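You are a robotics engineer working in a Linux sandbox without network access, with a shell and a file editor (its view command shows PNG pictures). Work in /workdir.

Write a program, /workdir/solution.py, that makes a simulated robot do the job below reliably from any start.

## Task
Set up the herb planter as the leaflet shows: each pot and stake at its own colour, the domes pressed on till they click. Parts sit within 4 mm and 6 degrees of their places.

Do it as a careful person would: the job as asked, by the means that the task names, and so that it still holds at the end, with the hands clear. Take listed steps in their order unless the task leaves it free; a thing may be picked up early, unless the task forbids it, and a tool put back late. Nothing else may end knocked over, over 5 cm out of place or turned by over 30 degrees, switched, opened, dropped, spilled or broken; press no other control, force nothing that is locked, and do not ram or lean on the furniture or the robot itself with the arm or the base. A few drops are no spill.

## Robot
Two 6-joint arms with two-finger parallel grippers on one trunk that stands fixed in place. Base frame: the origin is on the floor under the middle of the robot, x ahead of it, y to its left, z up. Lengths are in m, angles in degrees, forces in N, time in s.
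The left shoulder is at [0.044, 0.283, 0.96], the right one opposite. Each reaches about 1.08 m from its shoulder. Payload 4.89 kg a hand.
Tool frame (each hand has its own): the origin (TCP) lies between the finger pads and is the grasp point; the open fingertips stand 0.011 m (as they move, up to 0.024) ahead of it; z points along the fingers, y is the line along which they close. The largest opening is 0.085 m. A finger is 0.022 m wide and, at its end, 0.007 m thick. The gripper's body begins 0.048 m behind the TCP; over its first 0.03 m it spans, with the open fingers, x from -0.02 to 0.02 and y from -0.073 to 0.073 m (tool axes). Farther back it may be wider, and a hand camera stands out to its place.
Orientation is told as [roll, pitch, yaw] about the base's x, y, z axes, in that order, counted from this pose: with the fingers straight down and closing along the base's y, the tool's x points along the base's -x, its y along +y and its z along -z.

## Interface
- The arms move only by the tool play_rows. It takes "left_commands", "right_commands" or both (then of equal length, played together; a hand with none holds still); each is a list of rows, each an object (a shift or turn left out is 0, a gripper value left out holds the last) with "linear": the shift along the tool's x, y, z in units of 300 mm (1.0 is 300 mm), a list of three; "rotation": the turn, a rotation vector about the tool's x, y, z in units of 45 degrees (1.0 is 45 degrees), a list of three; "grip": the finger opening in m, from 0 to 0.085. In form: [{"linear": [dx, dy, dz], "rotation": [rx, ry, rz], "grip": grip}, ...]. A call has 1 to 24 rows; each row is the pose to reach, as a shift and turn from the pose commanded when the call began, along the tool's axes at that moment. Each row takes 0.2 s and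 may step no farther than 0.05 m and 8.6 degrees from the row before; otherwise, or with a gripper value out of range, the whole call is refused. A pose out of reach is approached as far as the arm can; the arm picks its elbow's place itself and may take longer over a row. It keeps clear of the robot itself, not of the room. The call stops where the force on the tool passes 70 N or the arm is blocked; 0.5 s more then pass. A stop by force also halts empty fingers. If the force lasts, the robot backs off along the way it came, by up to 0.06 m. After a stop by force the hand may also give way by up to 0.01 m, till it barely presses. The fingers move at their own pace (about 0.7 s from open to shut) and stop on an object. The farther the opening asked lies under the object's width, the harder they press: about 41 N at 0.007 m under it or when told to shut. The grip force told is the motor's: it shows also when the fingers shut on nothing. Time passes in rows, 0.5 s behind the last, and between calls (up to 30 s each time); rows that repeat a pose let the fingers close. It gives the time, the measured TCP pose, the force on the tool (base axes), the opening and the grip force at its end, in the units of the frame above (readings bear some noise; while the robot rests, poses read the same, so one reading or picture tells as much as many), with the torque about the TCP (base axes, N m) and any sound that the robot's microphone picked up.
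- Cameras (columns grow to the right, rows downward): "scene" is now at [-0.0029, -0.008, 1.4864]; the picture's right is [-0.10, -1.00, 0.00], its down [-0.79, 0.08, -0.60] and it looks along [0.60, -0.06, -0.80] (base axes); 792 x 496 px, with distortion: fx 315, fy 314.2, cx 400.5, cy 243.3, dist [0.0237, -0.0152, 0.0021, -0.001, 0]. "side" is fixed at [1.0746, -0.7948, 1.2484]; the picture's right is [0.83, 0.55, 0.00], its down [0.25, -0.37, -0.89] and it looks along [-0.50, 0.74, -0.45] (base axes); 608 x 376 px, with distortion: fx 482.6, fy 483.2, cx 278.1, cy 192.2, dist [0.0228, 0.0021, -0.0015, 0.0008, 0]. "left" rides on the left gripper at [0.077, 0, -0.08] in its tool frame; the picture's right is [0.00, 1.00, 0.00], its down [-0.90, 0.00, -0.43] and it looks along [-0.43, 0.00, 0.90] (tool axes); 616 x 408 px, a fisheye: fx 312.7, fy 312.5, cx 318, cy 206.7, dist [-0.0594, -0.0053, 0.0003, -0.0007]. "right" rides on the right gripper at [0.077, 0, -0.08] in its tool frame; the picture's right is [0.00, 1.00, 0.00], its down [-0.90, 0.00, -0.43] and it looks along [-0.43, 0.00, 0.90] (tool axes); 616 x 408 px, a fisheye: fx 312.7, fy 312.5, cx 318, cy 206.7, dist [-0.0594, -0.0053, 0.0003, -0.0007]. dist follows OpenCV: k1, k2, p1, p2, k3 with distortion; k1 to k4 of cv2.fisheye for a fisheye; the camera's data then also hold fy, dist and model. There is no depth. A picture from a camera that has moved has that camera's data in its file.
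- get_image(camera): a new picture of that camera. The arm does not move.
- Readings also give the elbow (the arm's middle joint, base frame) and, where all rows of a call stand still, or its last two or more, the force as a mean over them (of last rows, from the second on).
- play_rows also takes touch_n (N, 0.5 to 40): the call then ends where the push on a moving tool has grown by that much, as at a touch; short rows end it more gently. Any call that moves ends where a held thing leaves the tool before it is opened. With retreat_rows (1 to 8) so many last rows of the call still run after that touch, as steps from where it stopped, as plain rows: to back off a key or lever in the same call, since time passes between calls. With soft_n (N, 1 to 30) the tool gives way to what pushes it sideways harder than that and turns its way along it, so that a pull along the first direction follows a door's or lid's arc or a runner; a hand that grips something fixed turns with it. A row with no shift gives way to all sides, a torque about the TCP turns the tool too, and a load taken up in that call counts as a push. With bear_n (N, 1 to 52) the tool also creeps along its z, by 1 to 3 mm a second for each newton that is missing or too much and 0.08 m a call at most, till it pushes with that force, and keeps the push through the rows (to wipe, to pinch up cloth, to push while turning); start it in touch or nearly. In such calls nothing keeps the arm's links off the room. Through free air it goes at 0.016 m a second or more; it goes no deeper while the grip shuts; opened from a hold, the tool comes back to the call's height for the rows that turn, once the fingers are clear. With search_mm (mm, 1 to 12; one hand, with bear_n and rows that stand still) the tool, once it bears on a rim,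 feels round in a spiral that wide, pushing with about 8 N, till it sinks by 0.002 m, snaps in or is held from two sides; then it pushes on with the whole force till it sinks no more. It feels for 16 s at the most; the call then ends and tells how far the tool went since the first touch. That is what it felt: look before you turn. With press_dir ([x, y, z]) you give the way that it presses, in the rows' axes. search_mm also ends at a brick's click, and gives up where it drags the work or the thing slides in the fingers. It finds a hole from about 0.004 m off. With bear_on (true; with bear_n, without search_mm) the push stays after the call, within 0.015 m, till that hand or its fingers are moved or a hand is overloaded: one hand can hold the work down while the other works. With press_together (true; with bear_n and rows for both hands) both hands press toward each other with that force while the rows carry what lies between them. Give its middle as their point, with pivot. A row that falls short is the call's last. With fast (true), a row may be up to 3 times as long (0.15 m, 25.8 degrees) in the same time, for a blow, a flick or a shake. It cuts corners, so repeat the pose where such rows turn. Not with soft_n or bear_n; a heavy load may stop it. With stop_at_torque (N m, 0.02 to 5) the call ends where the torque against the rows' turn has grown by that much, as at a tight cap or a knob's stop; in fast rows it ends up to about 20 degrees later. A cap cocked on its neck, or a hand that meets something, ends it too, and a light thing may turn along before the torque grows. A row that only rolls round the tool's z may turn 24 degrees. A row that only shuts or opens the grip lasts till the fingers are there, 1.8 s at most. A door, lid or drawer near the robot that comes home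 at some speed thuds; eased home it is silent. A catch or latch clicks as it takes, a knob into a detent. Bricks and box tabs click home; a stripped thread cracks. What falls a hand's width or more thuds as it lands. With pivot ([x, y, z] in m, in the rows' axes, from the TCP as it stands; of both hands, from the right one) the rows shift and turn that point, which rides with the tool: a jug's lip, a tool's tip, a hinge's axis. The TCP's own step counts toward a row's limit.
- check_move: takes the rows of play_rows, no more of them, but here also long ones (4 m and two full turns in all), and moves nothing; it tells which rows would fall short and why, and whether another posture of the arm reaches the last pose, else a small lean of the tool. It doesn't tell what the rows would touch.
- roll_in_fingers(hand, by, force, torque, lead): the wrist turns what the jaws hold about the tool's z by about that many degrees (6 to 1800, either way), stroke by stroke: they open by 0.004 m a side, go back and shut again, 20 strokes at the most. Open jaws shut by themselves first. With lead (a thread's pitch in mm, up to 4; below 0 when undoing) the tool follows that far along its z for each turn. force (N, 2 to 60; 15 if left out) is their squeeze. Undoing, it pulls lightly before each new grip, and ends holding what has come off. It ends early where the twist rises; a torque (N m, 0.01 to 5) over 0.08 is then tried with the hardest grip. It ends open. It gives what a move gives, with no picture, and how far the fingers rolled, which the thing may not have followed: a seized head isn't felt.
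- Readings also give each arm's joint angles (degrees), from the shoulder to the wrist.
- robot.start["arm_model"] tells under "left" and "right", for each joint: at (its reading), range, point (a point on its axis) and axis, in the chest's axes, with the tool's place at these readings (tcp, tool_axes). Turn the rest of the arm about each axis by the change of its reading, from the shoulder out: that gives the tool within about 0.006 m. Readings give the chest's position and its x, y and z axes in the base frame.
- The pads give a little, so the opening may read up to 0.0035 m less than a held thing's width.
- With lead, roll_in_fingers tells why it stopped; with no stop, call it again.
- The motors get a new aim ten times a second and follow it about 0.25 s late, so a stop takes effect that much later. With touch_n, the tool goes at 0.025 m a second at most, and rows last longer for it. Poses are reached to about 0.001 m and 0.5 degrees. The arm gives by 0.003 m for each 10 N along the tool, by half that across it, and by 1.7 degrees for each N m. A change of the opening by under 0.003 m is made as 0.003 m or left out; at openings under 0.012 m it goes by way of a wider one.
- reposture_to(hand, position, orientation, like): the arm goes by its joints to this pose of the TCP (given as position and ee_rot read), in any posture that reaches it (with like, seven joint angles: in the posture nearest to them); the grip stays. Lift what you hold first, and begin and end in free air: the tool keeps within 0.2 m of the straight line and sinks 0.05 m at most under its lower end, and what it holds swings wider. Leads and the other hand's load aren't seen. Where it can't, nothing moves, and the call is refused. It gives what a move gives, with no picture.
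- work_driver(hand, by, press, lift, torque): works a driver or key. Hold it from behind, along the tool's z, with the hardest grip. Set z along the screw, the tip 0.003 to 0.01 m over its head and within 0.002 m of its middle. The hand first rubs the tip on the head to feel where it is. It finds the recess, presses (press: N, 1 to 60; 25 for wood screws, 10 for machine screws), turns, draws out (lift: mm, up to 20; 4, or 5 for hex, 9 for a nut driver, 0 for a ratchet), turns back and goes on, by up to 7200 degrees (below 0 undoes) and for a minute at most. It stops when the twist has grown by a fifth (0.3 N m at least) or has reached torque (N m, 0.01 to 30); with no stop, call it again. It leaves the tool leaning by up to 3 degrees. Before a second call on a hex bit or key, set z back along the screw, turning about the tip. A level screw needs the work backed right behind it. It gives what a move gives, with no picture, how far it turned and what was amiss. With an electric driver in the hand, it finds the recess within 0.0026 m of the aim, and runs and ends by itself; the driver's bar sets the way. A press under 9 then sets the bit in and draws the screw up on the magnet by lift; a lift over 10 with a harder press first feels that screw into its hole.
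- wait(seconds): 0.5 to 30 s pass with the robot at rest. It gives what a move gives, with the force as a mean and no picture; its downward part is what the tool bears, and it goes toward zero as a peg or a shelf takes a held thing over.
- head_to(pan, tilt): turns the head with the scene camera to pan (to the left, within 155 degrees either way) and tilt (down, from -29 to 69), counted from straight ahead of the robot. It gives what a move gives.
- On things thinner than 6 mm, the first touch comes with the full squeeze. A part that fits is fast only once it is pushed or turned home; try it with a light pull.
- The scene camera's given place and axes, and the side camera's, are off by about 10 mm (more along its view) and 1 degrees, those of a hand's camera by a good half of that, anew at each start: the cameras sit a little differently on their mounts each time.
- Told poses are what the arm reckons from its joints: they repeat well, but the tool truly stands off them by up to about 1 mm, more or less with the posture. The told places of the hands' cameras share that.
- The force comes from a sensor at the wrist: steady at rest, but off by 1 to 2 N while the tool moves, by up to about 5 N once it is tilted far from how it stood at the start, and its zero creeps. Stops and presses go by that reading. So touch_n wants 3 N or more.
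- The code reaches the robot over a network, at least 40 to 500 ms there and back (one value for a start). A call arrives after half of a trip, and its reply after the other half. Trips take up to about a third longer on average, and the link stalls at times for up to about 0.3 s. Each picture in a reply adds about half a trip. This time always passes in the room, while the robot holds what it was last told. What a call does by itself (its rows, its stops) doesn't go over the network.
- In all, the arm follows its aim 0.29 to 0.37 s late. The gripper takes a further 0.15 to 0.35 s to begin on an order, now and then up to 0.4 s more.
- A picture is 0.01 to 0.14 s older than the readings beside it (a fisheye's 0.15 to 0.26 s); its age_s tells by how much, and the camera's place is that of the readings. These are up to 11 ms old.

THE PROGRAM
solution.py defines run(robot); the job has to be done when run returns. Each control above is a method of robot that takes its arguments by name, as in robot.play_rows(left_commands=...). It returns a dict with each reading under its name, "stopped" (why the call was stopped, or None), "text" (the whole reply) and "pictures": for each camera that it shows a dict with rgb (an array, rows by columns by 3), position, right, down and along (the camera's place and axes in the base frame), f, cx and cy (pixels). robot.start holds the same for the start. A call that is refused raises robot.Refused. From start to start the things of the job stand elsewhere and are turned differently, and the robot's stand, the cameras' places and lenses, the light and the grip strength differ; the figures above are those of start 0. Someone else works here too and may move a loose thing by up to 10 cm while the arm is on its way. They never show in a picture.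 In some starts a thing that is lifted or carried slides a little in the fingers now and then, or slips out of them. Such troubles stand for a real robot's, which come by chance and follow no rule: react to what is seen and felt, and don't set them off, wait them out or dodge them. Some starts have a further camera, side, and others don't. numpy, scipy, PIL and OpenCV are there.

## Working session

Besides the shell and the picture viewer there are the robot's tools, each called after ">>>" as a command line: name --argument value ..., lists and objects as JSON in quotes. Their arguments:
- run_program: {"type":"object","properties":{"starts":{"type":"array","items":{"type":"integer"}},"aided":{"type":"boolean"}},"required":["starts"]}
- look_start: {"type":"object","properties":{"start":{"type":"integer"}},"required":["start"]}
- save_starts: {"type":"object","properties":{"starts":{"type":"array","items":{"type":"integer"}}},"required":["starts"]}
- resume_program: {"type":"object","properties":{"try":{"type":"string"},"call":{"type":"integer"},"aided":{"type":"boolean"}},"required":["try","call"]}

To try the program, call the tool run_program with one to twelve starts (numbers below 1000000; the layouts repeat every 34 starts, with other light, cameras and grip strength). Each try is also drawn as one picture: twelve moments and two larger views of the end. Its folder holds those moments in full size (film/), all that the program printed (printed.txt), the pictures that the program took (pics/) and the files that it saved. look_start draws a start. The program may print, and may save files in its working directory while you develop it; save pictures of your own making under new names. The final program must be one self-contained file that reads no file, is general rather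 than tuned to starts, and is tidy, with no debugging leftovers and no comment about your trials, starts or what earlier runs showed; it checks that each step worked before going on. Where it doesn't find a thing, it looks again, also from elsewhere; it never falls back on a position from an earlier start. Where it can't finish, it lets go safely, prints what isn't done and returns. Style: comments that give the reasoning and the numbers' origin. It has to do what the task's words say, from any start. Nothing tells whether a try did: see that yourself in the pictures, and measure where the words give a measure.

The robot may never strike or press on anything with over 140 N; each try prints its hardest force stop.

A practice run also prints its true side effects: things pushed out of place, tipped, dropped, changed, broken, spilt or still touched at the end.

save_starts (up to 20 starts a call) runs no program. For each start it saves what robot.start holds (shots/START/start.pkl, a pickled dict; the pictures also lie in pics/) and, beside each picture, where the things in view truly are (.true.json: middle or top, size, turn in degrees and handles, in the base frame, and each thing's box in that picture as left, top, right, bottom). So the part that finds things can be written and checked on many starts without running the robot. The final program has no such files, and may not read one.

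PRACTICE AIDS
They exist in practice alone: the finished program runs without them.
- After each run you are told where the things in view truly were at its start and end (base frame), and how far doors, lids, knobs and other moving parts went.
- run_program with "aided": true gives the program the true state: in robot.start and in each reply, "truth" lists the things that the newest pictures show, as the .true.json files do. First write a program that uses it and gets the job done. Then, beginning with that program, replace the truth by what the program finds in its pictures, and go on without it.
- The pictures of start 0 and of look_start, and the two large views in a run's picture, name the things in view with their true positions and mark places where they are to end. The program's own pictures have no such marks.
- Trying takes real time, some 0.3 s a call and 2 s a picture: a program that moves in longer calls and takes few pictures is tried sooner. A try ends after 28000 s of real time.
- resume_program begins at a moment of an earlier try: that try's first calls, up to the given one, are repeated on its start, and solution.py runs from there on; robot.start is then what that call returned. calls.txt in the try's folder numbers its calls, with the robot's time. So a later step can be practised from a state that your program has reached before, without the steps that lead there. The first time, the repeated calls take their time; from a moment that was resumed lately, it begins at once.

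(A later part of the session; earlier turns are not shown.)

```bash
cd /workdir; cat src/c_vision.py
```

```text
# ------------------------------------------------------------------------------------ seeing

def balanced(rgb):
    """Takes out the colour cast, judged by the pixels that are grey or white under some light."""
    some = rgb[::6, ::6].reshape(-1, 3)
    red, green, blue = some.T
    grey = ((abs(2 * green - red - blue) < 0.15 * green) & (abs(red - blue) < 0.4 * green)
            & (green > 80) & (some.max(1) < 250))
    return rgb / np.median(some[grey] / green[grey, None], 0) if grey.sum() > 100 else rgb


class View:
    """A picture with its camera. A hand camera's pose is corrected by its arm's mount."""

    def __init__(self, picture, arm=None, opening=85):
        self.rgb = balanced(picture["rgb"].astype(np.float32))
        axes = np.c_[picture["right"], picture["down"], picture["along"]]
        self.told = pose(np.multiply(picture["position"], 1000),
                         Rotation.from_matrix(axes).as_matrix())
        self.focal = np.array([picture["f"], picture.get("fy", picture["f"])])
        self.middle = np.array([picture["cx"], picture["cy"]])
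        self.dist = np.r_[picture.get("dist", []), np.zeros(5)]
        self.fisheye = picture.get("model") == "fisheye"
        self.arm, self.opening = arm, int(round(opening))

    @property
    def camera(self):
        return self.told @ self.arm.mount if self.arm else self.told

    def pixels(self, q):
        """The pixels of points that are given in the camera's frame (OpenCV's lens models)."""
        k = self.dist
        if self.fisheye:
            r = np.hypot(q[..., 0], q[..., 1]) + 1e-9
            t = np.arctan2(r, q[..., 2]).clip(0, 1.4)  # farther out the lens model folds back
            xy = q[..., :2] * (t * np.polyval([k[3], k[2], k[1], k[0], 1], t * t) / r)[..., None]
        else:
            x, y = np.moveaxis(q[..., :2] / q[..., 2:].clip(1), -1, 0).clip(-2, 2)
            r2 = x * x + y * y
            g = np.polyval([k[4], k[1], k[0], 1], r2)
            xy = np.stack([x * g + 2 * k[2] * x * y + k[3] * (r2 + 2 * x * x),
                           y * g + k[2] * (r2 + 2 * y * y) + 2 * k[3] * x * y], -1)
        return xy * self.focal + self.middle

    def project(self, points):
        return self.pixels(apply(inv(self.camera), points))

    def inside(self, px):
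        ok = ((px > 4) & (px < np.array(self.rgb.shape[1::-1]) - 5)).all(-1)
        # A fisheye's picture goes dark about 305 px from its middle.
        return ok & (norm(px - self.middle, axis=-1) < 295) if self.fisheye else ok

    def sample(self, px, blur=0):
        rgb = cv2.GaussianBlur(self.rgb, (0, 0), blur) if blur else self.rgb
        grid = px.reshape(len(px), -1, 2).astype(np.float32)
        out = cv2.remap(rgb, grid, None, cv2.INTER_LINEAR, borderMode=cv2.BORDER_REPLICATE)
        return out.reshape(px.shape[:-1] + (3,))

    def sees(self, points, others=()):
        """Whether points are in the picture and not behind the fingers or the other things."""
        ok = self.inside(self.project(points))
        if self.arm:
            others = [*others, (gripper(self.opening), self.told @ inv(CAMERA))]
        eye = self.camera[:3, 3]
        for shape, T in others:
            back = inv(T)
            ok[ok] = ~shape.hides(apply(back, points[ok]), apply(back, eye), 1.0)
        return ok


# The hand camera in the tool frame, as the robot tells it.
CAMERA = shift(77, 0, -79.5) @ turn(Y, -25.48) @ turn(Z, 90)


def outline(view, shape, T, others):
    """The bits of a shape's edges that should show in a view, and their kinds: 2 for marks,
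    1 for the outline against the background, and 0 for creases and edges before the thing's
    own body, which may be faint."""
    eye = apply(inv(T), view.camera[:3, 3])
    middle, _, n1, n2, _ = shape.bits.transpose(1, 0, 2)
    front1, front2 = (((eye - middle) * n).sum(1) > 0 for n in (n1, n2))
    keep = (front1 != front2) | front1 & ((n1 * n2).sum(1) < 0.5)
    keep[keep] = ~shape.hides(middle[keep], eye, -0.2)
    keep[keep] = view.sees(apply(T, middle[keep]), others)
    beside = (middle + unit(n1 + n2) / 2)[keep]
    plain = (front1 != front2)[keep] & (shape.printed[keep] | ~shape.hides(beside, 2 * beside - eye, 0))
    bits = shape.bits[keep]
    bits[~plain, 4] = 0
    return bits, plain * (1 + shape.printed[keep])


def edge_peaks(view, bits, T, reach):
    """Looks across each bit for colour steps. Gives its outward normal in the picture, the
    offsets and strengths (0 to 1) of the strongest steps, and its weight (less under 6 px)."""
    middle, along, n1, n2, tone = bits.transpose(1, 0, 2)
    px = view.project(apply(T, middle))
    along = view.project(apply(T, middle + along / 2)) - view.project(apply(T, middle - along / 2))
    normal = unit(along)[:, ::-1] * (1, -1)
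    outward = view.project(apply(T, middle + unit(n1 + n2) * 0.1)) - px
    normal *= np.where((normal * outward).sum(1) < 0, -1, 1)[:, None]
    offsets = np.arange(-reach - 2, reach + 2.1, 0.5)
    lines = px[:, None] + offsets[:, None] * normal[:, None]
    profile = np.mean([view.sample(lines + along[:, None] * f) for f in (-.4, -.2, 0, .2, .4)], 0)
    slope = 2 * ndimage.gaussian_filter1d(profile, 1.5, axis=1, order=1, mode="nearest")
    slope = np.where(tone.any(1)[:, None], -(slope * tone[:, None]).sum(2), norm(slope, axis=2))
    slope *= 150 / (profile.mean((1, 2)) + 30)[:, None]  # steps count alike in light and shade
    before, here, after = slope[:, 3:-5], slope[:, 4:-4], slope[:, 5:-3]
    height = np.where((here > before) & (here >= after), here - 1, 0).clip(0)  # 1: the grain
    exact = offsets[4:-4] + (after - before) / (4 * (2 * here - before - after).clip(1e-6))
    best = np.argsort(-height, 1)[:, :2 + int(reach) // 4]
    height, exact = (np.take_along_axis(a, best, 1) for a in (height, exact))
    return normal, exact.clip(-reach, reach), height / (height + 6), (norm(along, axis=1) / 6).clip(0, 1)


class Fit:
    """Moves a shape till its edges lie on the colour steps in the views.

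    spread tells how far the guess may be off, along and about the axes of the frame pivot.
    Unless toned, any colour step counts, as it has to for a pot on a ring of its own colour.
    With mount_spread the camera's mount is fitted as well. The results are pose, mount,
    length (how many bits of edge should show), share (how much of that is there, 0 to 1),
    quality (stricter: outline and marks both have to be there) and support (the quality in
    each view).
    """

    SWELL = 0.4  # px by which blur and glare may shift all of an outline outward or inward

    def __init__(self, views, shape, guess, spread, pivot=None, others=(), toned=True,
                 mount_spread=(0,) * 6):
        self.views, self.shape, self.guess = views, shape, guess
        self.others, self.toned = others, toned
        self.pivot = guess @ pose(shape.centre) if pivot is None else pivot
        spread = np.r_[spread, mount_spread]
        self.basis = np.diag(spread)[spread > 0]
        x = np.zeros(len(self.basis))
        for wide in (True, False, False):
            x = self.improve(x, wide)
        self.pose, self.mount = self.placed(x)

    def placed(self, x):
        move = x @ self.basis
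        return self.pivot @ step(move[:6]) @ inv(self.pivot) @ self.guess, step(move[6:])

    def improve(self, x, wide):
        places = [self.placed(x + d) for d in np.r_[[0 * x], np.eye(len(x)) * 0.01]]
        rows = []
        for k, view in enumerate(self.views):
            poses = [view.camera @ inv(view.camera @ mount) @ T for T, mount in places]
            bits, kind = outline(view, self.shape, poses[0], self.others)
            bits[:, 4] *= self.toned
            if len(bits) > 2:
                px = np.array([view.project(apply(T, bits[:, 0])) for T in poses])
                rows.append(((px[1:] - px[0]) / 0.01, k, bits, kind, poses[0]))
        self.length, self.share, self.quality, self.support = 0, 0, 0, np.zeros(len(self.views))
        if not rows:
            return x
        # The first search reaches as far as twice the spread carries the edges.
        carry = np.median(np.concatenate([norm(row[0], axis=0).max(1) for row in rows]))
        reach = np.clip(2 * carry, 4, 40).round() if wide else 3
        found = []
        for motion, k, bits, kind, T in rows:
            normal, offset, strength, size = edge_peaks(self.views[k], bits, T, reach)
            found.append((np.c_[(motion * normal).sum(2).T, self.SWELL * (kind > 0)], offset,
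                          strength * size[:, None], size, kind, np.full(len(bits), k)))
        J, offset, strength, size, kind, index = map(np.concatenate, zip(*found))
        # Each try is drawn toward the steps near it, by a pull that narrows to 0.7 px.
        x = np.r_[x, 0]
        tries = np.random.default_rng(0).normal(size=(64 if wide else 1, len(x)))
        tries[0] = 0
        for width in np.geomspace(max(reach / 5, 1.2), 0.7, 12 if wide else 6):
            near = strength * np.exp(-0.5 * ((offset - (tries @ J.T)[..., None]) / width) ** 2)
            weight, target = near.max(2), offset[np.arange(len(J)), near.argmax(2)]
            weight /= 2 * width ** 2
            A = (J.T * weight[:, None]) @ J + np.eye(len(x))
            tries = np.linalg.solve(A, ((weight * target) @ J - x)[..., None])[..., 0]
        match = near.max(2)
        best = np.argmax(match.sum(1) - ((x + tries) ** 2).sum(1))

        def rate(chosen):
            groups = [chosen & (kind == k) for k in (1, 2)]
            shares = [match[best, g].sum() / size[g].sum() for g in groups if size[g].sum() > 3]
            return np.prod(shares) ** (1 / len(shares)) if shares else 0

        # Three more bits that count as missing keep a few lucky ones from proving anything.
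        self.length = size[kind > 0].sum()
        self.share = match[best, kind > 0].sum() / (self.length + 3)
        self.quality = rate(index >= 0)
        self.dbg = J, match[best], size, kind, index
        self.support = np.array([rate(index == k) for k in range(len(self.views))])
        return (x + tries[best])[:-1]


CELL = 3  # mm; about one pixel of the head camera on the table


def cue(rgb, name):
    """How much each colour looks like the name: one of TONE, "light" or "dark"."""
    if name not in TONE:
        return np.log(rgb.min(-1).clip(110)) if name == "light" else -np.log(rgb[..., 1:].mean(-1) + 10)
    likeness = unit(rgb - rgb.mean(-1, keepdims=True)) @ np.array(list(TONE.values())).T
    hue = (likeness.argmax(-1) == list(TONE).index(name)) & (likeness.max(-1) > 0.9)
    return hue * ((np.ptp(rgb, axis=-1) / (rgb.max(-1) + 10) - 0.3) / 0.2).clip(0, 1)


def level_grid(centre, half):
    line = np.arange(-(half // CELL), half // CELL + 1) * CELL
    return np.stack(np.meshgrid(line, line, [0], indexing="ij"), -1)[:, :, 0] + centre


def cue_map(views, name, grid, others=()):
    """The views' mean cue on a level grid. Only things at that height line up in all views."""
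    total, count = np.zeros((2,) + grid.shape[:2])
    coarse = grid[::4, ::4]
    for view in views:
        seen = view.sees(coarse.reshape(-1, 3), others).reshape(coarse.shape[:2])
        seen = np.kron(ndimage.binary_erosion(seen), np.ones((4, 4)))[:len(grid), :len(grid)]
        # Steep, near views count most: in them a thing hides little beside it.
        way = view.camera[:3, 3] - grid
        weight = seen * (way[..., 2].clip(0) / (way ** 2).sum(-1)) ** 4
        total += weight * cue(view.sample(view.project(grid)), name)
        count += weight
    if count.any():
        total = np.where(count > 0, total / count.clip(1e-30), total.sum() / count.sum())
    return total.astype(np.float32)


def peaks(score, count, apart):
    tops = np.argwhere(score == ndimage.maximum_filter(score, 2 * apart // CELL + 1))
    return [tuple(p) for p in tops[np.argsort(-score[tuple(tops.T)])[:count]]]


def spot_deck(view, centre, half):
    """Finds the row of four coloured rings. Its length in the picture gives its height."""
    grid = level_grid(centre, half)
    ring = (abs(norm(level_grid(0, 36), axis=-1) - 27) < 7).astype(np.float32)
    maps = {colour: cv2.filter2D(cue_map([view], colour, grid), -1, ring / ring.sum())
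            for colour in RING_X}
    best, found = 0.1, None  # a ring fills about half of its band
    for green, red in itertools.product(peaks(maps["green"], 8, 30), peaks(maps["red"], 8, 30)):
        row = np.subtract(red, green) / (RING_X["red"] - RING_X["green"])
        middle, scale = np.add(red, green) / 2, 1 / (CELL * norm(row) + 1e-9)
        score = min(maps[c][tuple(np.round(middle + x * row).astype(int))]
                    for c, x in RING_X.items())
        if score > best and 0.75 < scale < 1.3:
            eye = view.camera[:3, 3]
            place = eye + scale * ((grid[green] + grid[red]) / 2 - eye)
            best, found = score, (pose(place) @ turn(Z, np.degrees(np.arctan2(row[1], row[0])))
                                  @ shift(y=-RING_Y))
    return found


def spot(views, shape, name, rest, heights, headings, centre, half, others):
    """Likely poses of a shape that lies as in rest, turned to one of the headings: where its
    level cut stands out from the band round it on all its long sides. Seen aslant, an upright
    thing smears out to opposite sides at its lowest and highest cut; what is left is its own."""
    grids = [level_grid((*centre[:2], height), half) for height in heights]
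    seen = np.min([cue_map(views, name, grid, others) for grid in grids], 0)
    patch = level_grid(Z * np.mean(heights), shape.radius + 15)
    rest = shift(*-apply(rest, shape.centre)[:2]) @ rest
    scores = []
    for yaw in headings:
        inside = shape.distance(apply(inv(turn(Z, yaw) @ rest), patch.reshape(-1, 3))) < 1.5
        inside = inside.reshape(patch.shape[:2])
        away, nearest = ndimage.distance_transform_edt(~ndimage.binary_fill_holes(inside), CELL,
                                                       return_indices=True)
        dx, dy = np.indices(inside.shape) - nearest
        side = np.round((np.degrees(np.arctan2(dy, dx)) - yaw) / 90) % 4
        bands = [(away > 4) & (away < 13) & (side == k) for k in range(4)]
        scores.append(np.min([cv2.filter2D(seen, -1, inside / inside.sum() - band / band.sum())
                              for band in bands if band.sum() > 0.1 * np.sum(bands)], 0))
    score, which = np.max(scores, 0), np.argmax(scores, 0)
    return [(score[p], shift(*grids[0][p][:2]) @ turn(Z, headings[which[p]]) @ rest)
            for p in peaks(score, 200, 18) if score[p] > 0.05]


@functools.lru_cache(None)
def silhouettes(shape):
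    """The shape's outline from 600 directions, each as 32 points with their outward normals."""
    k = np.arange(600) + 0.5
    height, around = 1 - k / 300, k * np.pi * (3 - np.sqrt(5))  # evenly spread by the golden angle
    ways = np.c_[np.sqrt(1 - height ** 2)[:, None] * np.c_[np.cos(around), np.sin(around)], height]
    table = []
    for way in ways:
        middle, along, n1, n2, _ = shape.bits[~shape.printed].transpose(1, 0, 2)
        across = np.cross(along, way)
        across *= np.sign((across * (n1 + n2)).sum(1))[:, None]
        keep = (n1 @ way > 0) != (n2 @ way > 0)
        keep[keep] = ~shape.hides((middle + unit(across) - 500 * way)[keep], 1e5 * way, 0)
        run = np.cumsum(norm(across, axis=1) * keep)
        chosen = np.searchsorted(run, (np.arange(32) + 0.5) / 32 * run[-1])
        table.append((middle[chosen], unit(across[chosen])))
    return KDTree(ways), np.array(table, np.float32)


def contrast(view, shape, tone, axes, places, reach):
    """For many poses at once: how much the colours so many mm inside and outside of the
    shape's outline differ (toward the tone, if there is one), from -1 to 1."""
    ways, table = silhouettes(shape)
    eyes = np.einsum("nij,ni->nj", axes, view.camera[:3, 3] - places) - shape.centre
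    points, outward = (table[ways.query(unit(eyes))[1]] @ axes[:, None].swapaxes(2, 3)).swapaxes(0, 1)
    px = [view.project(points + side * reach * outward + places[:, None]) for side in (-1, 1)]
    inner, outer = (view.sample(p, 0.7 * reach) for p in px)  # a millimetre is about a pixel
    change = (inner - outer) * 150 / ((inner + outer).mean(2, keepdims=True) / 2 + 30)
    change = change @ tone if tone.any() else norm(change, axis=2)
    return (view.inside(px[0]) * change / (abs(change) + 15)).mean(1)


def swarm(views, shape, name, spots, floor, rest=None):
    """Likely poses of a shape with its middle near one of the spots. It may lie any way round,
    or else as in rest, with any heading. Random poses are strewn where the cue stands out; the
    best are bred on while the blur narrows."""
    rng, size, weight = np.random.default_rng(0), min(shape.spans.min(), 22), 0
    for view in views:
        near, far = (ndimage.gaussian_filter(cue(view.rgb, name), r) for r in (size / 2, 2 * size))
        weight += ndimage.map_coordinates((near - far).clip(0, 0.2), view.project(spots).T[::-1], order=0)
    weight = (weight / len(views) + 0.02) ** 2
    freedom = np.ones(6) if rest is None else np.array((1, 1, 0, 0, 0, 1))
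    centres = rng.choice(spots, 30000, p=weight / weight.sum()) + rng.normal(0, 3, (30000, 3)) * freedom[:3]
    turns, spots = Rotation.random(len(centres), random_state=0), KDTree(spots)
    if rest is not None:
        turns = Rotation.from_rotvec(np.outer(rng.uniform(-np.pi, np.pi, len(centres)), Z))
        turns *= Rotation.from_matrix(rest[:3, :3])
    tone = TONE.get(name, LIGHT * (name == "light"))
    for families, reach in zip(np.geomspace(200, 16, 20).astype(int), np.geomspace(5, 1.2, 20)):
        axes = turns.as_matrix()
        places = centres - axes @ shape.centre
        lowest = places[:, 2] + (axes[:, 2] @ shape.points[::5].T).min(1)
        score = np.mean([contrast(view, shape, tone, axes, places, reach) for view in views], 0)
        score -= 0.03 * ((floor - lowest).clip(0) + (spots.query(centres)[0] - 8).clip(0))
        # Poses that are like a better one, or near it, make room for rivals.
        traits, best = np.c_[centres, axes[:, :, 2] * shape.spans[0]], []
        for _ in range(families):
            best.append(score.argmax())
            score -= norm(traits - traits[best[-1]], axis=1) < 12
            score -= 0.02 * (norm(centres - centres[best[-1]], axis=1) < 30)
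        parents = np.repeat(best, 20)
        noise = rng.normal(size=(len(parents), 6)) * rng.uniform(0.2, 1.2, (len(parents), 1)) * reach
        noise[::20] = 0
        centres, turns = centres[parents] + noise[:, :3] * freedom[:3], turns[parents]
        turns = Rotation.from_rotvec(turns.apply(noise[:, 3:] / shape.spans) * freedom[3:]) * turns
    return [pose(places[k], axes[k]) for k in best]
```

```bash
cd /workdir; cat src/d_arm.py; sed -n 1,330p src/e_job.py
```

```text
# ------------------------------------------------------------------------------------ moving

class Trouble(Exception):
    """A step didn't work out, and may be tried again."""


class Lost(Exception):
    """Trying again is of no use."""


def raised(T, by):
    return shift(z=by) @ T


class Arm:
    """One arm with its gripper and camera."""

    def __init__(self, robot, side):
        self.robot, self.side = robot, side
        self.mount = np.eye(4)
        self.heard_snap = False
        self.barred = []  # tool poses that turned out to be blocked
        self.read(robot.start)
        model = robot.start["arm_model"][side]
        used = [0, 1, 3, 4, 5, 6]  # the model's third joint is a dummy
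        chest = pose(np.multiply(robot.start["chest position"], 1000),
                     np.transpose(robot.start["chest axes"]))
        self.zero, self.limits = np.array(model["at"])[used], np.array(model["range"])[used]
        self.pivots = apply(chest, np.multiply(model["point"], 1000)[used])
        self.axes = unit(np.array(model["axis"])[used] @ chest[:3, :3].T)
        self.rest = chest @ pose(np.multiply(model["tcp"], 1000), np.transpose(model["tool_axes"]))

    def read(self, reply):
        side = self.side
        axes = Rotation.from_euler("xyz", reply[side + "_ee_rot"], degrees=True).as_matrix()
        self.tool = pose(np.multiply(reply[side + "_position"], 1000), axes) @ DOWN
        self.opening = 1000 * reply[side + "_opening"]
        self.force = np.array(reply[side + "_contact_force"])
        self.joints = np.delete(reply[side + "_joint angles"], 2)
        self.heard_snap |= any(line.startswith("heard") and "snap" in line
                               for line in reply["text"].splitlines())

    def forward(self, joints):
        """For rows of joint angles: the tool's poses, and the joints' places and axes."""
        T = np.tile(np.eye(4), (len(joints), 1, 1))
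        places, axes = [], []
        for pivot, axis, change in zip(self.pivots, self.axes, (joints - self.zero).T):
            places.append(T[:, :3, :3] @ pivot + T[:, :3, 3])
            axes.append(T[:, :3, :3] @ axis)
            link = np.tile(np.eye(4), (len(joints), 1, 1))
            link[:, :3, :3] = Rotation.from_rotvec(np.outer(change, axis), degrees=True).as_matrix()
            link[:, :3, 3] = pivot - link[:, :3, :3] @ pivot
            T = T @ link
        return T @ self.rest, np.stack(places, 1), np.stack(axes, 1)

    def solve(self, poses):
        """Joint angles for tool poses, elbow up and hand down, and which of them are usable."""
        poses = np.array(poses)
        out = poses[:, :2, 3] - self.pivots[0, :2]
        q = np.tile([0.0, 10, 90, 100, 90, 0], (len(poses), 1))
        # The arms are mirror images; each hand stands some 14 degrees inside its arm's plane.
        way = np.sign(self.axes[0, 2])
        q[:, 0] = way * np.degrees(np.arctan2(out[:, 1], out[:, 0])) - 14
        q[:, 5] = q[:, 0] - way * np.degrees(np.arctan2(-poses[:, 0, 1], poses[:, 1, 1]))
        for _ in range(20):
            T, places, axes = self.forward(q)
            twist = Rotation.from_matrix(poses[:, :3, :3] @ T[:, :3, :3].transpose(0, 2, 1))
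            # 300 mm, the hand's length, makes turns comparable with shifts.
            error = np.c_[poses[:, :3, 3] - T[:, :3, 3], 300 * twist.as_rotvec()]
            J = np.concatenate([np.cross(axes, T[:, None, :3, 3] - places), 300 * axes], 2)
            change = np.linalg.solve(J @ J.transpose(0, 2, 1) + 100 * np.eye(6), J @ error[..., None])
            q += np.degrees(change[..., 0]).clip(-25, 25)
            q[:, 2] = q[:, 2].clip(*self.limits[2])
        q[:, 5] = (q[:, 5] + 180) % 360 - 180
        usable = ((q > self.limits[:, 0] + 6) & (q < self.limits[:, 1] - 6)).all(1)
        return q, usable & (norm(error, axis=1) < 1) & (abs(q[:, 4] - 90) < 60)

    def strain(self, poses):
        """What speaks against these tool poses: infinite out of reach, else little where the
        elbow is neither stretched nor folded and the wrist is near the middle of its roll."""
        poses = np.array(poses)
        q, usable = self.solve(poses)
        cost = 0.2 * (abs(q[:, 2] - 85) - 40).clip(0) + 0.02 * abs(q[:, 5])
        cost += 0.6 * (-q[:, 1] - 12).clip(0)  # no camera sees where an elbow swings back to
        # The other arm parks at 45 degrees; hand and wrist stay 400 mm before its plane.
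        other = self.pivots[0] * (1, -1, 1)
        for points in (poses[:, :3, 3], poses[:, :3, 3] - 240 * poses[:, :3, 2]):
            usable &= (points - other) @ unit(X + Y * np.sign(self.pivots[0, 1])) > 400
        for T in self.barred:
            apart = norm((poses - T)[:, :3, 3], axis=1) / 60 + norm((poses - T)[:, :3, :3], axis=(1, 2))
            cost += np.where(apart < 0.15, np.inf, 20 * (1 - apart).clip(0))
        return np.where(usable, cost, np.inf)

    def links(self, tool):
        """Points along the forearm and the wrist; their housings reach 65 mm from these."""
        places = self.forward(self.solve([tool])[0])[1][0]
        return np.concatenate([np.linspace(a, b, 8) for a, b in zip(places[2:], places[3:])])

    def route(self, start, goal, pace):
        """Poses on the straight way between two, pace mm or a quarter as many degrees apart.
        The tool turns as it would with the joints moving evenly, so that the wrist never runs
        into the end of its roll."""
        q = self.solve([start, goal])[0]
        rough = self.forward(np.linspace(*q, 13))[0]
        turned = max(norm(rotvec(inv(a) @ b)) for a, b in zip(rough, rough[1:])) * 12
        n = int(max(norm((goal - start)[:3, 3]), 4.4 * turned) / pace) + 2
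        poses = self.forward(np.linspace(*q, n))[0]
        poses[:, :3, 3] = np.linspace(start[:3, 3], goal[:3, 3], n)
        return [start, *poses[1:-1], goal]

    def rows(self, poses, grip=None):
        fingers = {} if grip is None else {"grip": float(np.clip(grip, 0, 85)) / 1000}
        rows, spin = [], np.zeros(3)
        for T in inv(self.tool) @ np.array(poses):
            # Past half a turn the rotation vector has to grow on instead of flipping over.
            spin = min(rotvec(T), rotvec(T) - 360 * unit(rotvec(T)), key=lambda r: norm(r - spin))
            rows.append({"linear": (T[:3, 3] / 300).tolist(), "rotation": (spin / 45).tolist(), **fingers})
        return {self.side + "_commands": rows}

    def can(self, *goals):
        """Asks the robot whether the arm gets to one or two poses in turn, each from above."""
        poses = []
        for start, goal in zip((self.tool, *goals), goals):
            poses += [*self.route(raised(start, 60), raised(goal, 60), 200), goal]
        try:
            return "fall short" not in self.robot.check_move(**self.rows(poses))["text"]
        except self.robot.Refused:
            return False

    def play(self, poses, grip=None, **options):
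        """Plays tool poses as rows. Gives why it stopped early, or None."""
        for first in range(0, len(poses), 24):
            try:
                reply = self.robot.play_rows(**self.rows(poses[first:first + 24], grip), **options)
            except self.robot.Refused as refusal:
                return str(refusal)
            self.read(reply)
            if reply["stopped"] or "out of reach" in reply["text"]:
                return reply["stopped"] or "out of reach"
        return None

    def move(self, *waypoints, pace=40, settle=0, **options):
        """Goes straight from pose to pose, pace mm and at most 7.5 degrees a row."""
        poses, last = [], self.tool
        for T in waypoints:
            leg = inv(last) @ T
            six = np.r_[leg[:3, 3], rotvec(leg)]
            n = int(max(norm(six[:3]) / pace, norm(six[3:]) / 7.5)) + 1
            poses += [last @ step(six * k / n) for k in range(1, n + 1)]
            last = T
        return self.play(poses + [last] * settle, **options)

    def go(self, *waypoints, aim=None, **options):
        """A move through free air. If it is blocked, the hand goes back the way it came, and
        its end, or the pose aim that it leads up to, isn't chosen again."""
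        def apart(T):
            return norm((T - self.tool)[:3, 3]) + 2 * norm(rotvec(inv(T) @ self.tool))

        way = [self.tool, *waypoints]
        why = self.move(*waypoints, **options)
        if why and "left the tool" in why:
            raise Trouble("the part slipped out of the fingers")
        if why or apart(way[-1]) > 15:
            self.barred.append(way[-1] if aim is None else aim)
            self.move(*way[max(0, np.argmin([apart(T) for T in way]) - 1)::-1], pace=20)
            raise Trouble(f"the {self.side} arm was held up")

    def feel(self, goal, force=4):
        """Moves gently till it touches (3 mm rows; 4 N is just over the sensor's drift).
        Gives how far it stayed short of the goal."""
        self.move(goal, pace=3, touch_n=force)
        return norm((self.tool - goal)[:3, 3])

    def grip(self, opening):
        self.play([self.tool], grip=opening)

    def holds(self, grasp):
        # The pads give by up to 3.5 mm; empty fingers shut to the opening asked.
        return max(grasp.width - 4, grasp.squeeze + 1) < self.opening < grasp.width + 3

    def release(self, opening):
        """Opens just so far and draws the fingers straight back."""
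        self.grip(opening)
        self.move(self.tool @ shift(z=-60), pace=15, settle=3)

    def look(self):
        picture = self.robot.get_image(camera=self.side)["pictures"][self.side]
        return View(picture, self, self.opening)


# ----------------------------------------------------------------------------------- the job

SEEN = 0.25  # a fit's quality is 0.35 to 0.8 on the thing itself, and mostly under 0.2 on clutter
SURE = 0.33  # asked where many poses are tried, or where a wrong one would lead the fingers
GONE = 0.15  # with less than this share of its edges a thing isn't there any more

Plan = collections.namedtuple("Plan", "cost arm grasp pick place final")


def at_rest(part, T, attitudes):
    """Whether a part in pose T has the same side up as in one of the attitudes."""
    return any(angle((T @ twin)[2, :3], rest[2, :3]) < 7 for twin in part.twins for rest in attitudes)


def note(*what):
    pass


class Job:
    def __init__(self, robot):
        self.robot = robot
        self.arms = [Arm(robot, side) for side in ("left", "right")]
        self.parts = make_parts()
        self.tank, self.deck = self.parts[:2]
        self.active = None  # the arm at work; the other one is parked
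        self.board = None   # the height of the kit's board
        self.kit = None     # the tank's first pose, by which board and leaflet are known
        self.holders = []   # poses of the holders in which stakes and gauge stood
        self.spots = []     # where parts stood on the bare board: places to set one down
        self.mistaken = []  # (shape, place) where a closer look found nothing
        self.before = []    # views of the board before anything was taken from it

    # -- where things are

    def others(self, *but):
        things = [(p.shape, p.pose) for p in self.parts if p.pose is not None and p not in but]
        return things + ([] if self.kit is None else [(LEAFLET, self.kit)])

    def obstacles(self, *but):
        return self.others(*but) + [(HOLDER, T) for T in self.holders]

    def relief(self, margin):
        """Gives a function for the height of the highest known thing within margin of points."""
        def cells(places):  # 10 mm wide, over all that the arms reach
            return tuple((places[:, :2] / 10 + 150).astype(int).clip(0, 299).T)

        tops = np.full((300, 300), float(self.board))
        for shape, T in self.obstacles():
            places = apply(T, shape.bulk.points)
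            np.maximum.at(tops, cells(places), places[:, 2])
        tops = ndimage.maximum_filter(tops, margin // 5 + 1)
        return lambda places: tops[cells(places)]

    def room(self, arm, tool, opening, part):
        """The least room that hand and arm have in this pose, but for the part they go for."""
        shape, links = hand(int(opening)), arm.links(tool)
        gaps = [min(gap(shape, tool, other, T), other.distance(apply(inv(T), links)).min() - 65)
                for other, T in self.obstacles(part)]
        # Beside the board a part lies lower. Fingers may brush the ground, as they feel their way.
        ground = min(self.board, part.shape.bottom(part.pose)) if part else self.board
        return min([shape.bottom(tool) - ground + 3] + gaps)

    def choose(self, arm, tools, costs, opening, part=None):
        """Of these tool poses the best, with its cost. The arm also has to reach the poses
        through which it comes and goes: straight above, and drawn back along the fingers."""
        best, found = np.inf, None
        if not len(tools):
            return best, found
        passable = arm.solve(raised(tools, 100))[1] & arm.solve(raised(tools @ shift(z=-60), 50))[1]
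        costs = costs + arm.strain(tools) + np.where(passable, 0, np.inf)
        for k in np.argsort(costs):
            if costs[k] >= best:
                break
            room = self.room(arm, tools[k], opening, part)
            cost = costs[k] + 0.5 * max(0, 7 - room) ** 2
            if room > 0.5 and cost < best:
                best, found = cost, tools[k]
        return best, found

    # -- moving about

    def travel(self, arm, goal, part=None, held=None, **options):
        """Goes up, across and down. An empty hand stays above the highest loose part, whether
        seen or not; a part is carried no higher than it takes to clear what lies under it."""
        points = hand(int(max(arm.opening, options.get("grip", 0)))).points
        floor, clear, pace = 78, 15, 40
        if part:
            # A held part may slide down the pads, and its far end may droop by some 12 degrees.
            points = np.r_[points, apply(held, part.shape.bulk.points)]
            floor, clear, pace = part.lift - 12, 20 + 0.2 * part.shape.radius, 30
        tops, route = self.relief(20), arm.route(arm.tool, goal, pace)
        needs = [T[2, 3] + (tops(p).clip(self.board + floor) + clear - p[:, 2]).max()
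                 for T in route for p in [apply(T, points)]]
        needs = np.maximum(ndimage.maximum_filter1d(needs, 3), min(arm.tool[2, 3], goal[2, 3]))
        if not part:
            needs = np.maximum(needs, [T[2, 3] for T in route])
        needs[[0, -1]] = np.maximum(needs[[0, -1]], (arm.tool[2, 3], goal[2, 3]))
        heights = np.minimum(np.maximum.accumulate(needs), np.maximum.accumulate(needs[::-1])[::-1])
        route = [raised(T, height - T[2, 3]) for T, height in zip(route, heights)]
        # The arm lags by 0.3 s; repeating the corners keeps it from cutting them.
        up = [route[0]] * 2 if heights[0] > arm.tool[2, 3] + 3 else []
        down = [route[-1]] * 2 + [goal] if heights[-1] > goal[2, 3] + 3 else []
        arm.go(*up, *route[1:-1], route[-1] if down else goal, *down, pace=pace + 5, **options)

    def park(self, arm):
        """Raises the hand and swings it out to its own side, clear of the other arm's work."""
        side = np.sign(arm.pivots[0, 1])
        self.travel(arm, shift(*arm.pivots[0, :2], self.board + 450) @ turn(Z, 45 * side)
                    @ shift(420) @ DOWN)

    def use(self, arm):
        if self.active not in (arm, None):
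            self.park(self.active)
        self.active = arm

    def look_at(self, point, distance, like=None, arms=None, slant=None):
        """Takes a picture of a point: with the tool turned about as in like, or from the
        direction slant, or else from above. Gives it in a list, empty if no hand gets there."""
        def cost(arm, T):
            if like is not None:
                return 0.1 * norm(rotvec(inv(like) @ T))
            lean, roll = angle(T[:3, 2], -Z), norm(rotvec(inv(arm.tool) @ T))
            if slant is None:
                return 0.2 * lean + 0.02 * roll
            return 0.05 * lean + 0.02 * roll + 0.3 * angle((T @ CAMERA)[:3, 3] - point, slant)

        # 18 degrees off the tool's axis the point shows well, and above the fingers.
        back = inv(shift(*CAMERA[:3, 3]) @ turn(Y, -18) @ shift(z=distance))
        tools = [shift(*point) @ turn(Z, yaw) @ turn(Y, lean) @ DOWN @ turn(Y, -18) @ back
                 for yaw in range(0, 360, 15) for lean in range(-40, 41, 20)]
        for _ in range(5):
            options = []
            for arm in arms or self.arms:
                costs = np.array([cost(arm, T) for T in tools]) + 6 * (arm is not self.active)
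                options.append((*self.choose(arm, tools, costs, 85), arm))
            _, tool, arm = min(options, key=lambda option: option[0])
            if tool is None:
                break
            with contextlib.suppress(Trouble):
                self.use(arm)
                if arm.can(tool):
                    self.travel(arm, tool, settle=3, grip=85)
                    return [arm.look()]
                arm.barred.append(tool)
        return []

    # -- finding things

    def find_deck(self):
        """The head looks for the deck, first as it stands, then with the arms out of the way."""
        pictures = self.robot.start["pictures"]
        for pan in (None, 0, -30, 30):
            if pan is not None:
                self.robot.head_to(pan=pan, tilt=50)
                pictures = self.robot.get_image(camera="scene")["pictures"]
            # All that the arms reach, at about the height of a table.
            self.deck.pose = spot_deck(View(pictures["scene"]), (550, 0, 760), 750)
            self.board = 760 if self.deck.pose is None else self.deck.pose[2, 3] - 18
            if pan is None:
                for arm in self.arms:
                    self.park(arm)
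            if self.deck.pose is not None:
                return
        raise Lost("the deck isn't to be seen")

    def calibrate(self, arm):
        """Finds how the hand's camera sits on its mount, from the deck seen from all round.
        Turns about the vertical show the sideways error, leans the error along the tool.
        Gives the pictures, or none if it didn't work."""
        deck, arm.mount = self.deck, np.eye(4)
        views = self.look_at(deck.centre, 320, arms=[arm])
        found = spot_deck(views[0], deck.centre, 300) if views else None
        if found is None:
            return []
        deck.pose = Fit(views, DECK, found, (3, 3, 6, 0, 0, 1)).pose
        for yaw, lean, distance in ((90, 20, 210), (90, -20, 190), (180, 20, 220), (180, -20, 220),
                                    (0, -20, 220), (0, 20, 220), (-90, 0, 190)):
            like = deck.pose @ turn(Z, yaw) @ turn(Y, lean) @ DOWN
            views += self.look_at(deck.centre, distance, like, [arm])
        for size in (1, 0.3):  # the task tells of some 6 mm and 0.6 degrees
            fit = Fit(views, DECK, deck.pose, size * np.array((6, 6, 6, 0, 0, 1)),
                      mount_spread=size * np.array((5, 5, 5, 0.6, 0.6, 0.6)))
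            deck.pose, arm.mount = fit.pose, arm.mount @ fit.mount
        note("calibrated", deck, fit)
        deck.views, self.board = views[-3:], deck.pose[2, 3] - 18
        return views if fit.support.min() > SEEN else []

    def survey(self):
        """Pictures of the board and its borders, most spots from two or more of them."""
        stations = [(x, -110) for x in (360, 150, -60, -270)] + [(x, 80) for x in (-270, -60, 150, 360)]
        return [view for x, y in stations for view in self.look_at(apply(self.kit, (x, y, -65)), 310)]

    def measure(self, part, views, guess, *sizes):
        """Fits a loose part in the views, once for each size: that scales how far off it may be."""
        tilt = 12 if part.strayed and part.base else part.tilt
        # The tank stands on the board, whose height is known better than its white rim shows it.
        spread = np.array((6, 6, 4 * (part is not self.tank), tilt, tilt, 300 / part.shape.radius))
        for size in sizes:
            centre = apply(guess, (0, 0, 47) if part.shape is DOME else part.shape.centre)
            holder = [(HOLDER, guess)] if part.holder and not part.strayed else []
            fit = Fit(views, part.shape, guess, size * spread, pose(centre), self.obstacles(part) + holder)
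            guess = fit.pose
        return fit

    def free(self, part, T, slack):
        """Whether a part could lie there: by the kit, and not within something else."""
        middle = apply(T, part.shape.centre)
        if self.kit is not None and AREA.distance(apply(inv(self.kit), [middle]))[0] > 0:
            return False
        if part.shape.bottom(T) < self.board - BOARD - 2 * slack:
            return False
        if sum(shape is part.shape and norm(place - middle) < 15 for shape, place in self.mistaken) > 1:
            return False
        return all(gap(part.shape, T, *thing) > -slack for thing in self.others(part))

    def nearest(self, views, point, count):
        tall = [(shape, T) for shape, T in self.others() if shape is LEAFLET]
        return sorted((view for view in views if view.sees(point[None], tall)[0]),
                      key=lambda view: norm(view.camera[:3, 3] - point))[:count]

    def usual_poses(self, part, views, centre, half):
        """Scores and guesses for a part that lies as it does in the kit."""
        turns = range(0, 360, int(500 / part.shape.radius)) if part.twins is not ROUND else [0]
        tall = [(shape, T) for shape, T in self.others(part) if shape in (TANK, LEAFLET)]
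        guesses = spot(views, part.shape, part.cue, raised(part.rest, self.board),
                       np.add(self.board, part.cuts), turns, centre, half, tall)
        return list(itertools.islice((g for g in guesses if self.free(part, g[1], 7)), 20))

    def resting(self, part, attitude):
        """The part's pose on the board, turned as in attitude, with its middle over the origin."""
        rest = pose(axes=attitude[:3, :3]) @ shift(*-part.shape.centre)
        return raised(rest, self.board - part.shape.bottom(rest))

    def likeness(self, part, fit):
        """Whether a find showed there already while the part still lay somewhere else."""
        origins = [p.origin for p in self.parts if p.shape is part.shape and p.origin is not None]
        if part.origin is None or any(gap(part.shape, T, part.shape, fit.pose) < 5 for T in origins):
            return False
        views = self.nearest(self.before, apply(fit.pose, part.shape.centre), 3)
        return Fit(views, part.shape, fit.pose, (0.5,) * 6).share > 0.6 * fit.share

    def accept(self, part, fit):
        part.pose, part.views = fit.pose, fit.views
        # A stake's faces look alike. A standing one keeps facing the way it does; a lying one
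        # gets its upper face, and so the leaning hand, to the side away from the domes.
        if "stake" in part.name and fit.pose[:3, 1] @ (self.kit[:3, 1] - 2 * Z) < 0:
            part.pose = fit.pose @ turn(Z, 180)
        note("found", part, fit)

    def find(self, part, views, centre, half):
        """Searches the views for a part that lies as it does in the kit."""
        fits = []
        for score, guess in self.usual_poses(part, views, centre, half):
            fit = self.measure(part, self.nearest(views, apply(guess, part.shape.centre), 3), guess, 1, 0.4)
            note("candidate", part, fit, score)
            if min(fit.quality, fit.share) > SEEN and self.free(part, fit.pose, 2.5):
                fits.append((fit.quality + score / 4, fit))
        if fits:
            self.accept(part, max(fits, key=lambda f: f[0])[1])

    def hunt(self, part, views, centre, half):
        """Searches the views for a part that may lie any way round, also on other things."""
        part.strayed = True
        guesses = [T for _, T in self.usual_poses(part, views, centre, half)[:6]]
        if part is self.deck:
            guesses += [T for T in (spot_deck(view, centre, half) for view in views) if T is not None]
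        ground, rests = self.board - BOARD, [self.resting(part, turn(X, tilt)) for tilt in part.stands]
        for rest in (None, *rests):
            heights = ground + np.arange(3, 150, 9) if rest is None else [apply(rest, part.shape.centre)[2]]
            spots = np.reshape([level_grid((*centre[:2], z), half)[::3, ::3] for z in heights], (-1, 3))
            spots = spots[spots[:, 2] < self.relief(30)(spots) + 35]
            spots = spots[AREA.distance(apply(inv(self.kit), spots)) < 0]
            spots = spots[sum(view.sees(spots, self.others()) for view in views) > 1]
            if len(spots):
                guesses += swarm(views, part.shape, part.cue, spots, ground, rest)
        # It may also have dropped into its own place or a like one, where it overlaps its base.
        seats = [p.goal for p in self.parts if p.step == part.step and p.base.placed and not p.placed]
        fits = []
        for guess in guesses + seats:
            near = self.nearest(views, apply(guess, part.shape.centre), 4)
            fit = self.measure(part, near, guess, 0.7, 0.4, 0.3)
            seated = any(norm((fit.pose - T)[:3, 3]) < 6 for T in seats)
            note("candidate", part, fit, fit.share)
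            if fit.share > SURE and fit.length > 25 and (
                    seated or self.free(part, fit.pose, 3) and not self.likeness(part, fit)):
                # Of two good fits, that in which it lies at rest is the likelier.
                usual = at_rest(part, fit.pose, (part.rest, *rests))
                fits.append(((fit.share - GONE) * fit.length ** 0.5 * (1.3 if usual else 1), fit))
        if fits:
            self.accept(part, max(fits, key=lambda f: f[0])[1])

    def take_stock(self, views, centre, half):
        """Brings what is known of the things round a place up to date."""
        def around(place):
            return place is None or norm((place - centre)[:2]) < half

        if (self.tank.pose is None or around(self.tank.centre)) and not self.find_planter(views, centre):
            return
        for part in self.parts[1:]:
            covered = part.cover and part.cover.placed
            if part.pose is not None and around(part.centre) and not covered:
                measure = self.check if part.sits(higher=12) else self.confirm
                measure(part, self.nearest(views, part.centre, 4))
                part.placed = part.placed and part.sits()
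        for part in self.parts:
            if part.pose is None and around(part.last):
                self.hunt(part, views, centre, half)

    def confirm(self, part, views):
        """Measures a loose part anew, if enough of it shows."""
        fit = self.measure(part, views, part.pose, 0.7, 0.3)
        note("stock", part, fit)
        if fit.length > 25 and fit.share < SEEN:
            part.lose()
        elif fit.length > 25 and norm((fit.pose - part.pose)[:3, 3]) > 3:
            self.accept(part, fit)

    def find_planter(self, views, centre):
        """Measures the tank anew or searches for it, and tells whether it is there.
        Whatever sits in it has gone along with it."""
        tank, was = self.tank, self.tank.pose
        inside = [(part, part.pose) for part in self.parts[1:] if part.placed]
        if was is not None:
            self.confirm(tank, self.nearest(views, tank.centre, 4))
        if tank.pose is None:
            for part, _ in inside:
                part.pose = None
            self.find(tank, views, centre, 380)
        tank.placed = tank.pose is not None
        for part, old in inside:
```

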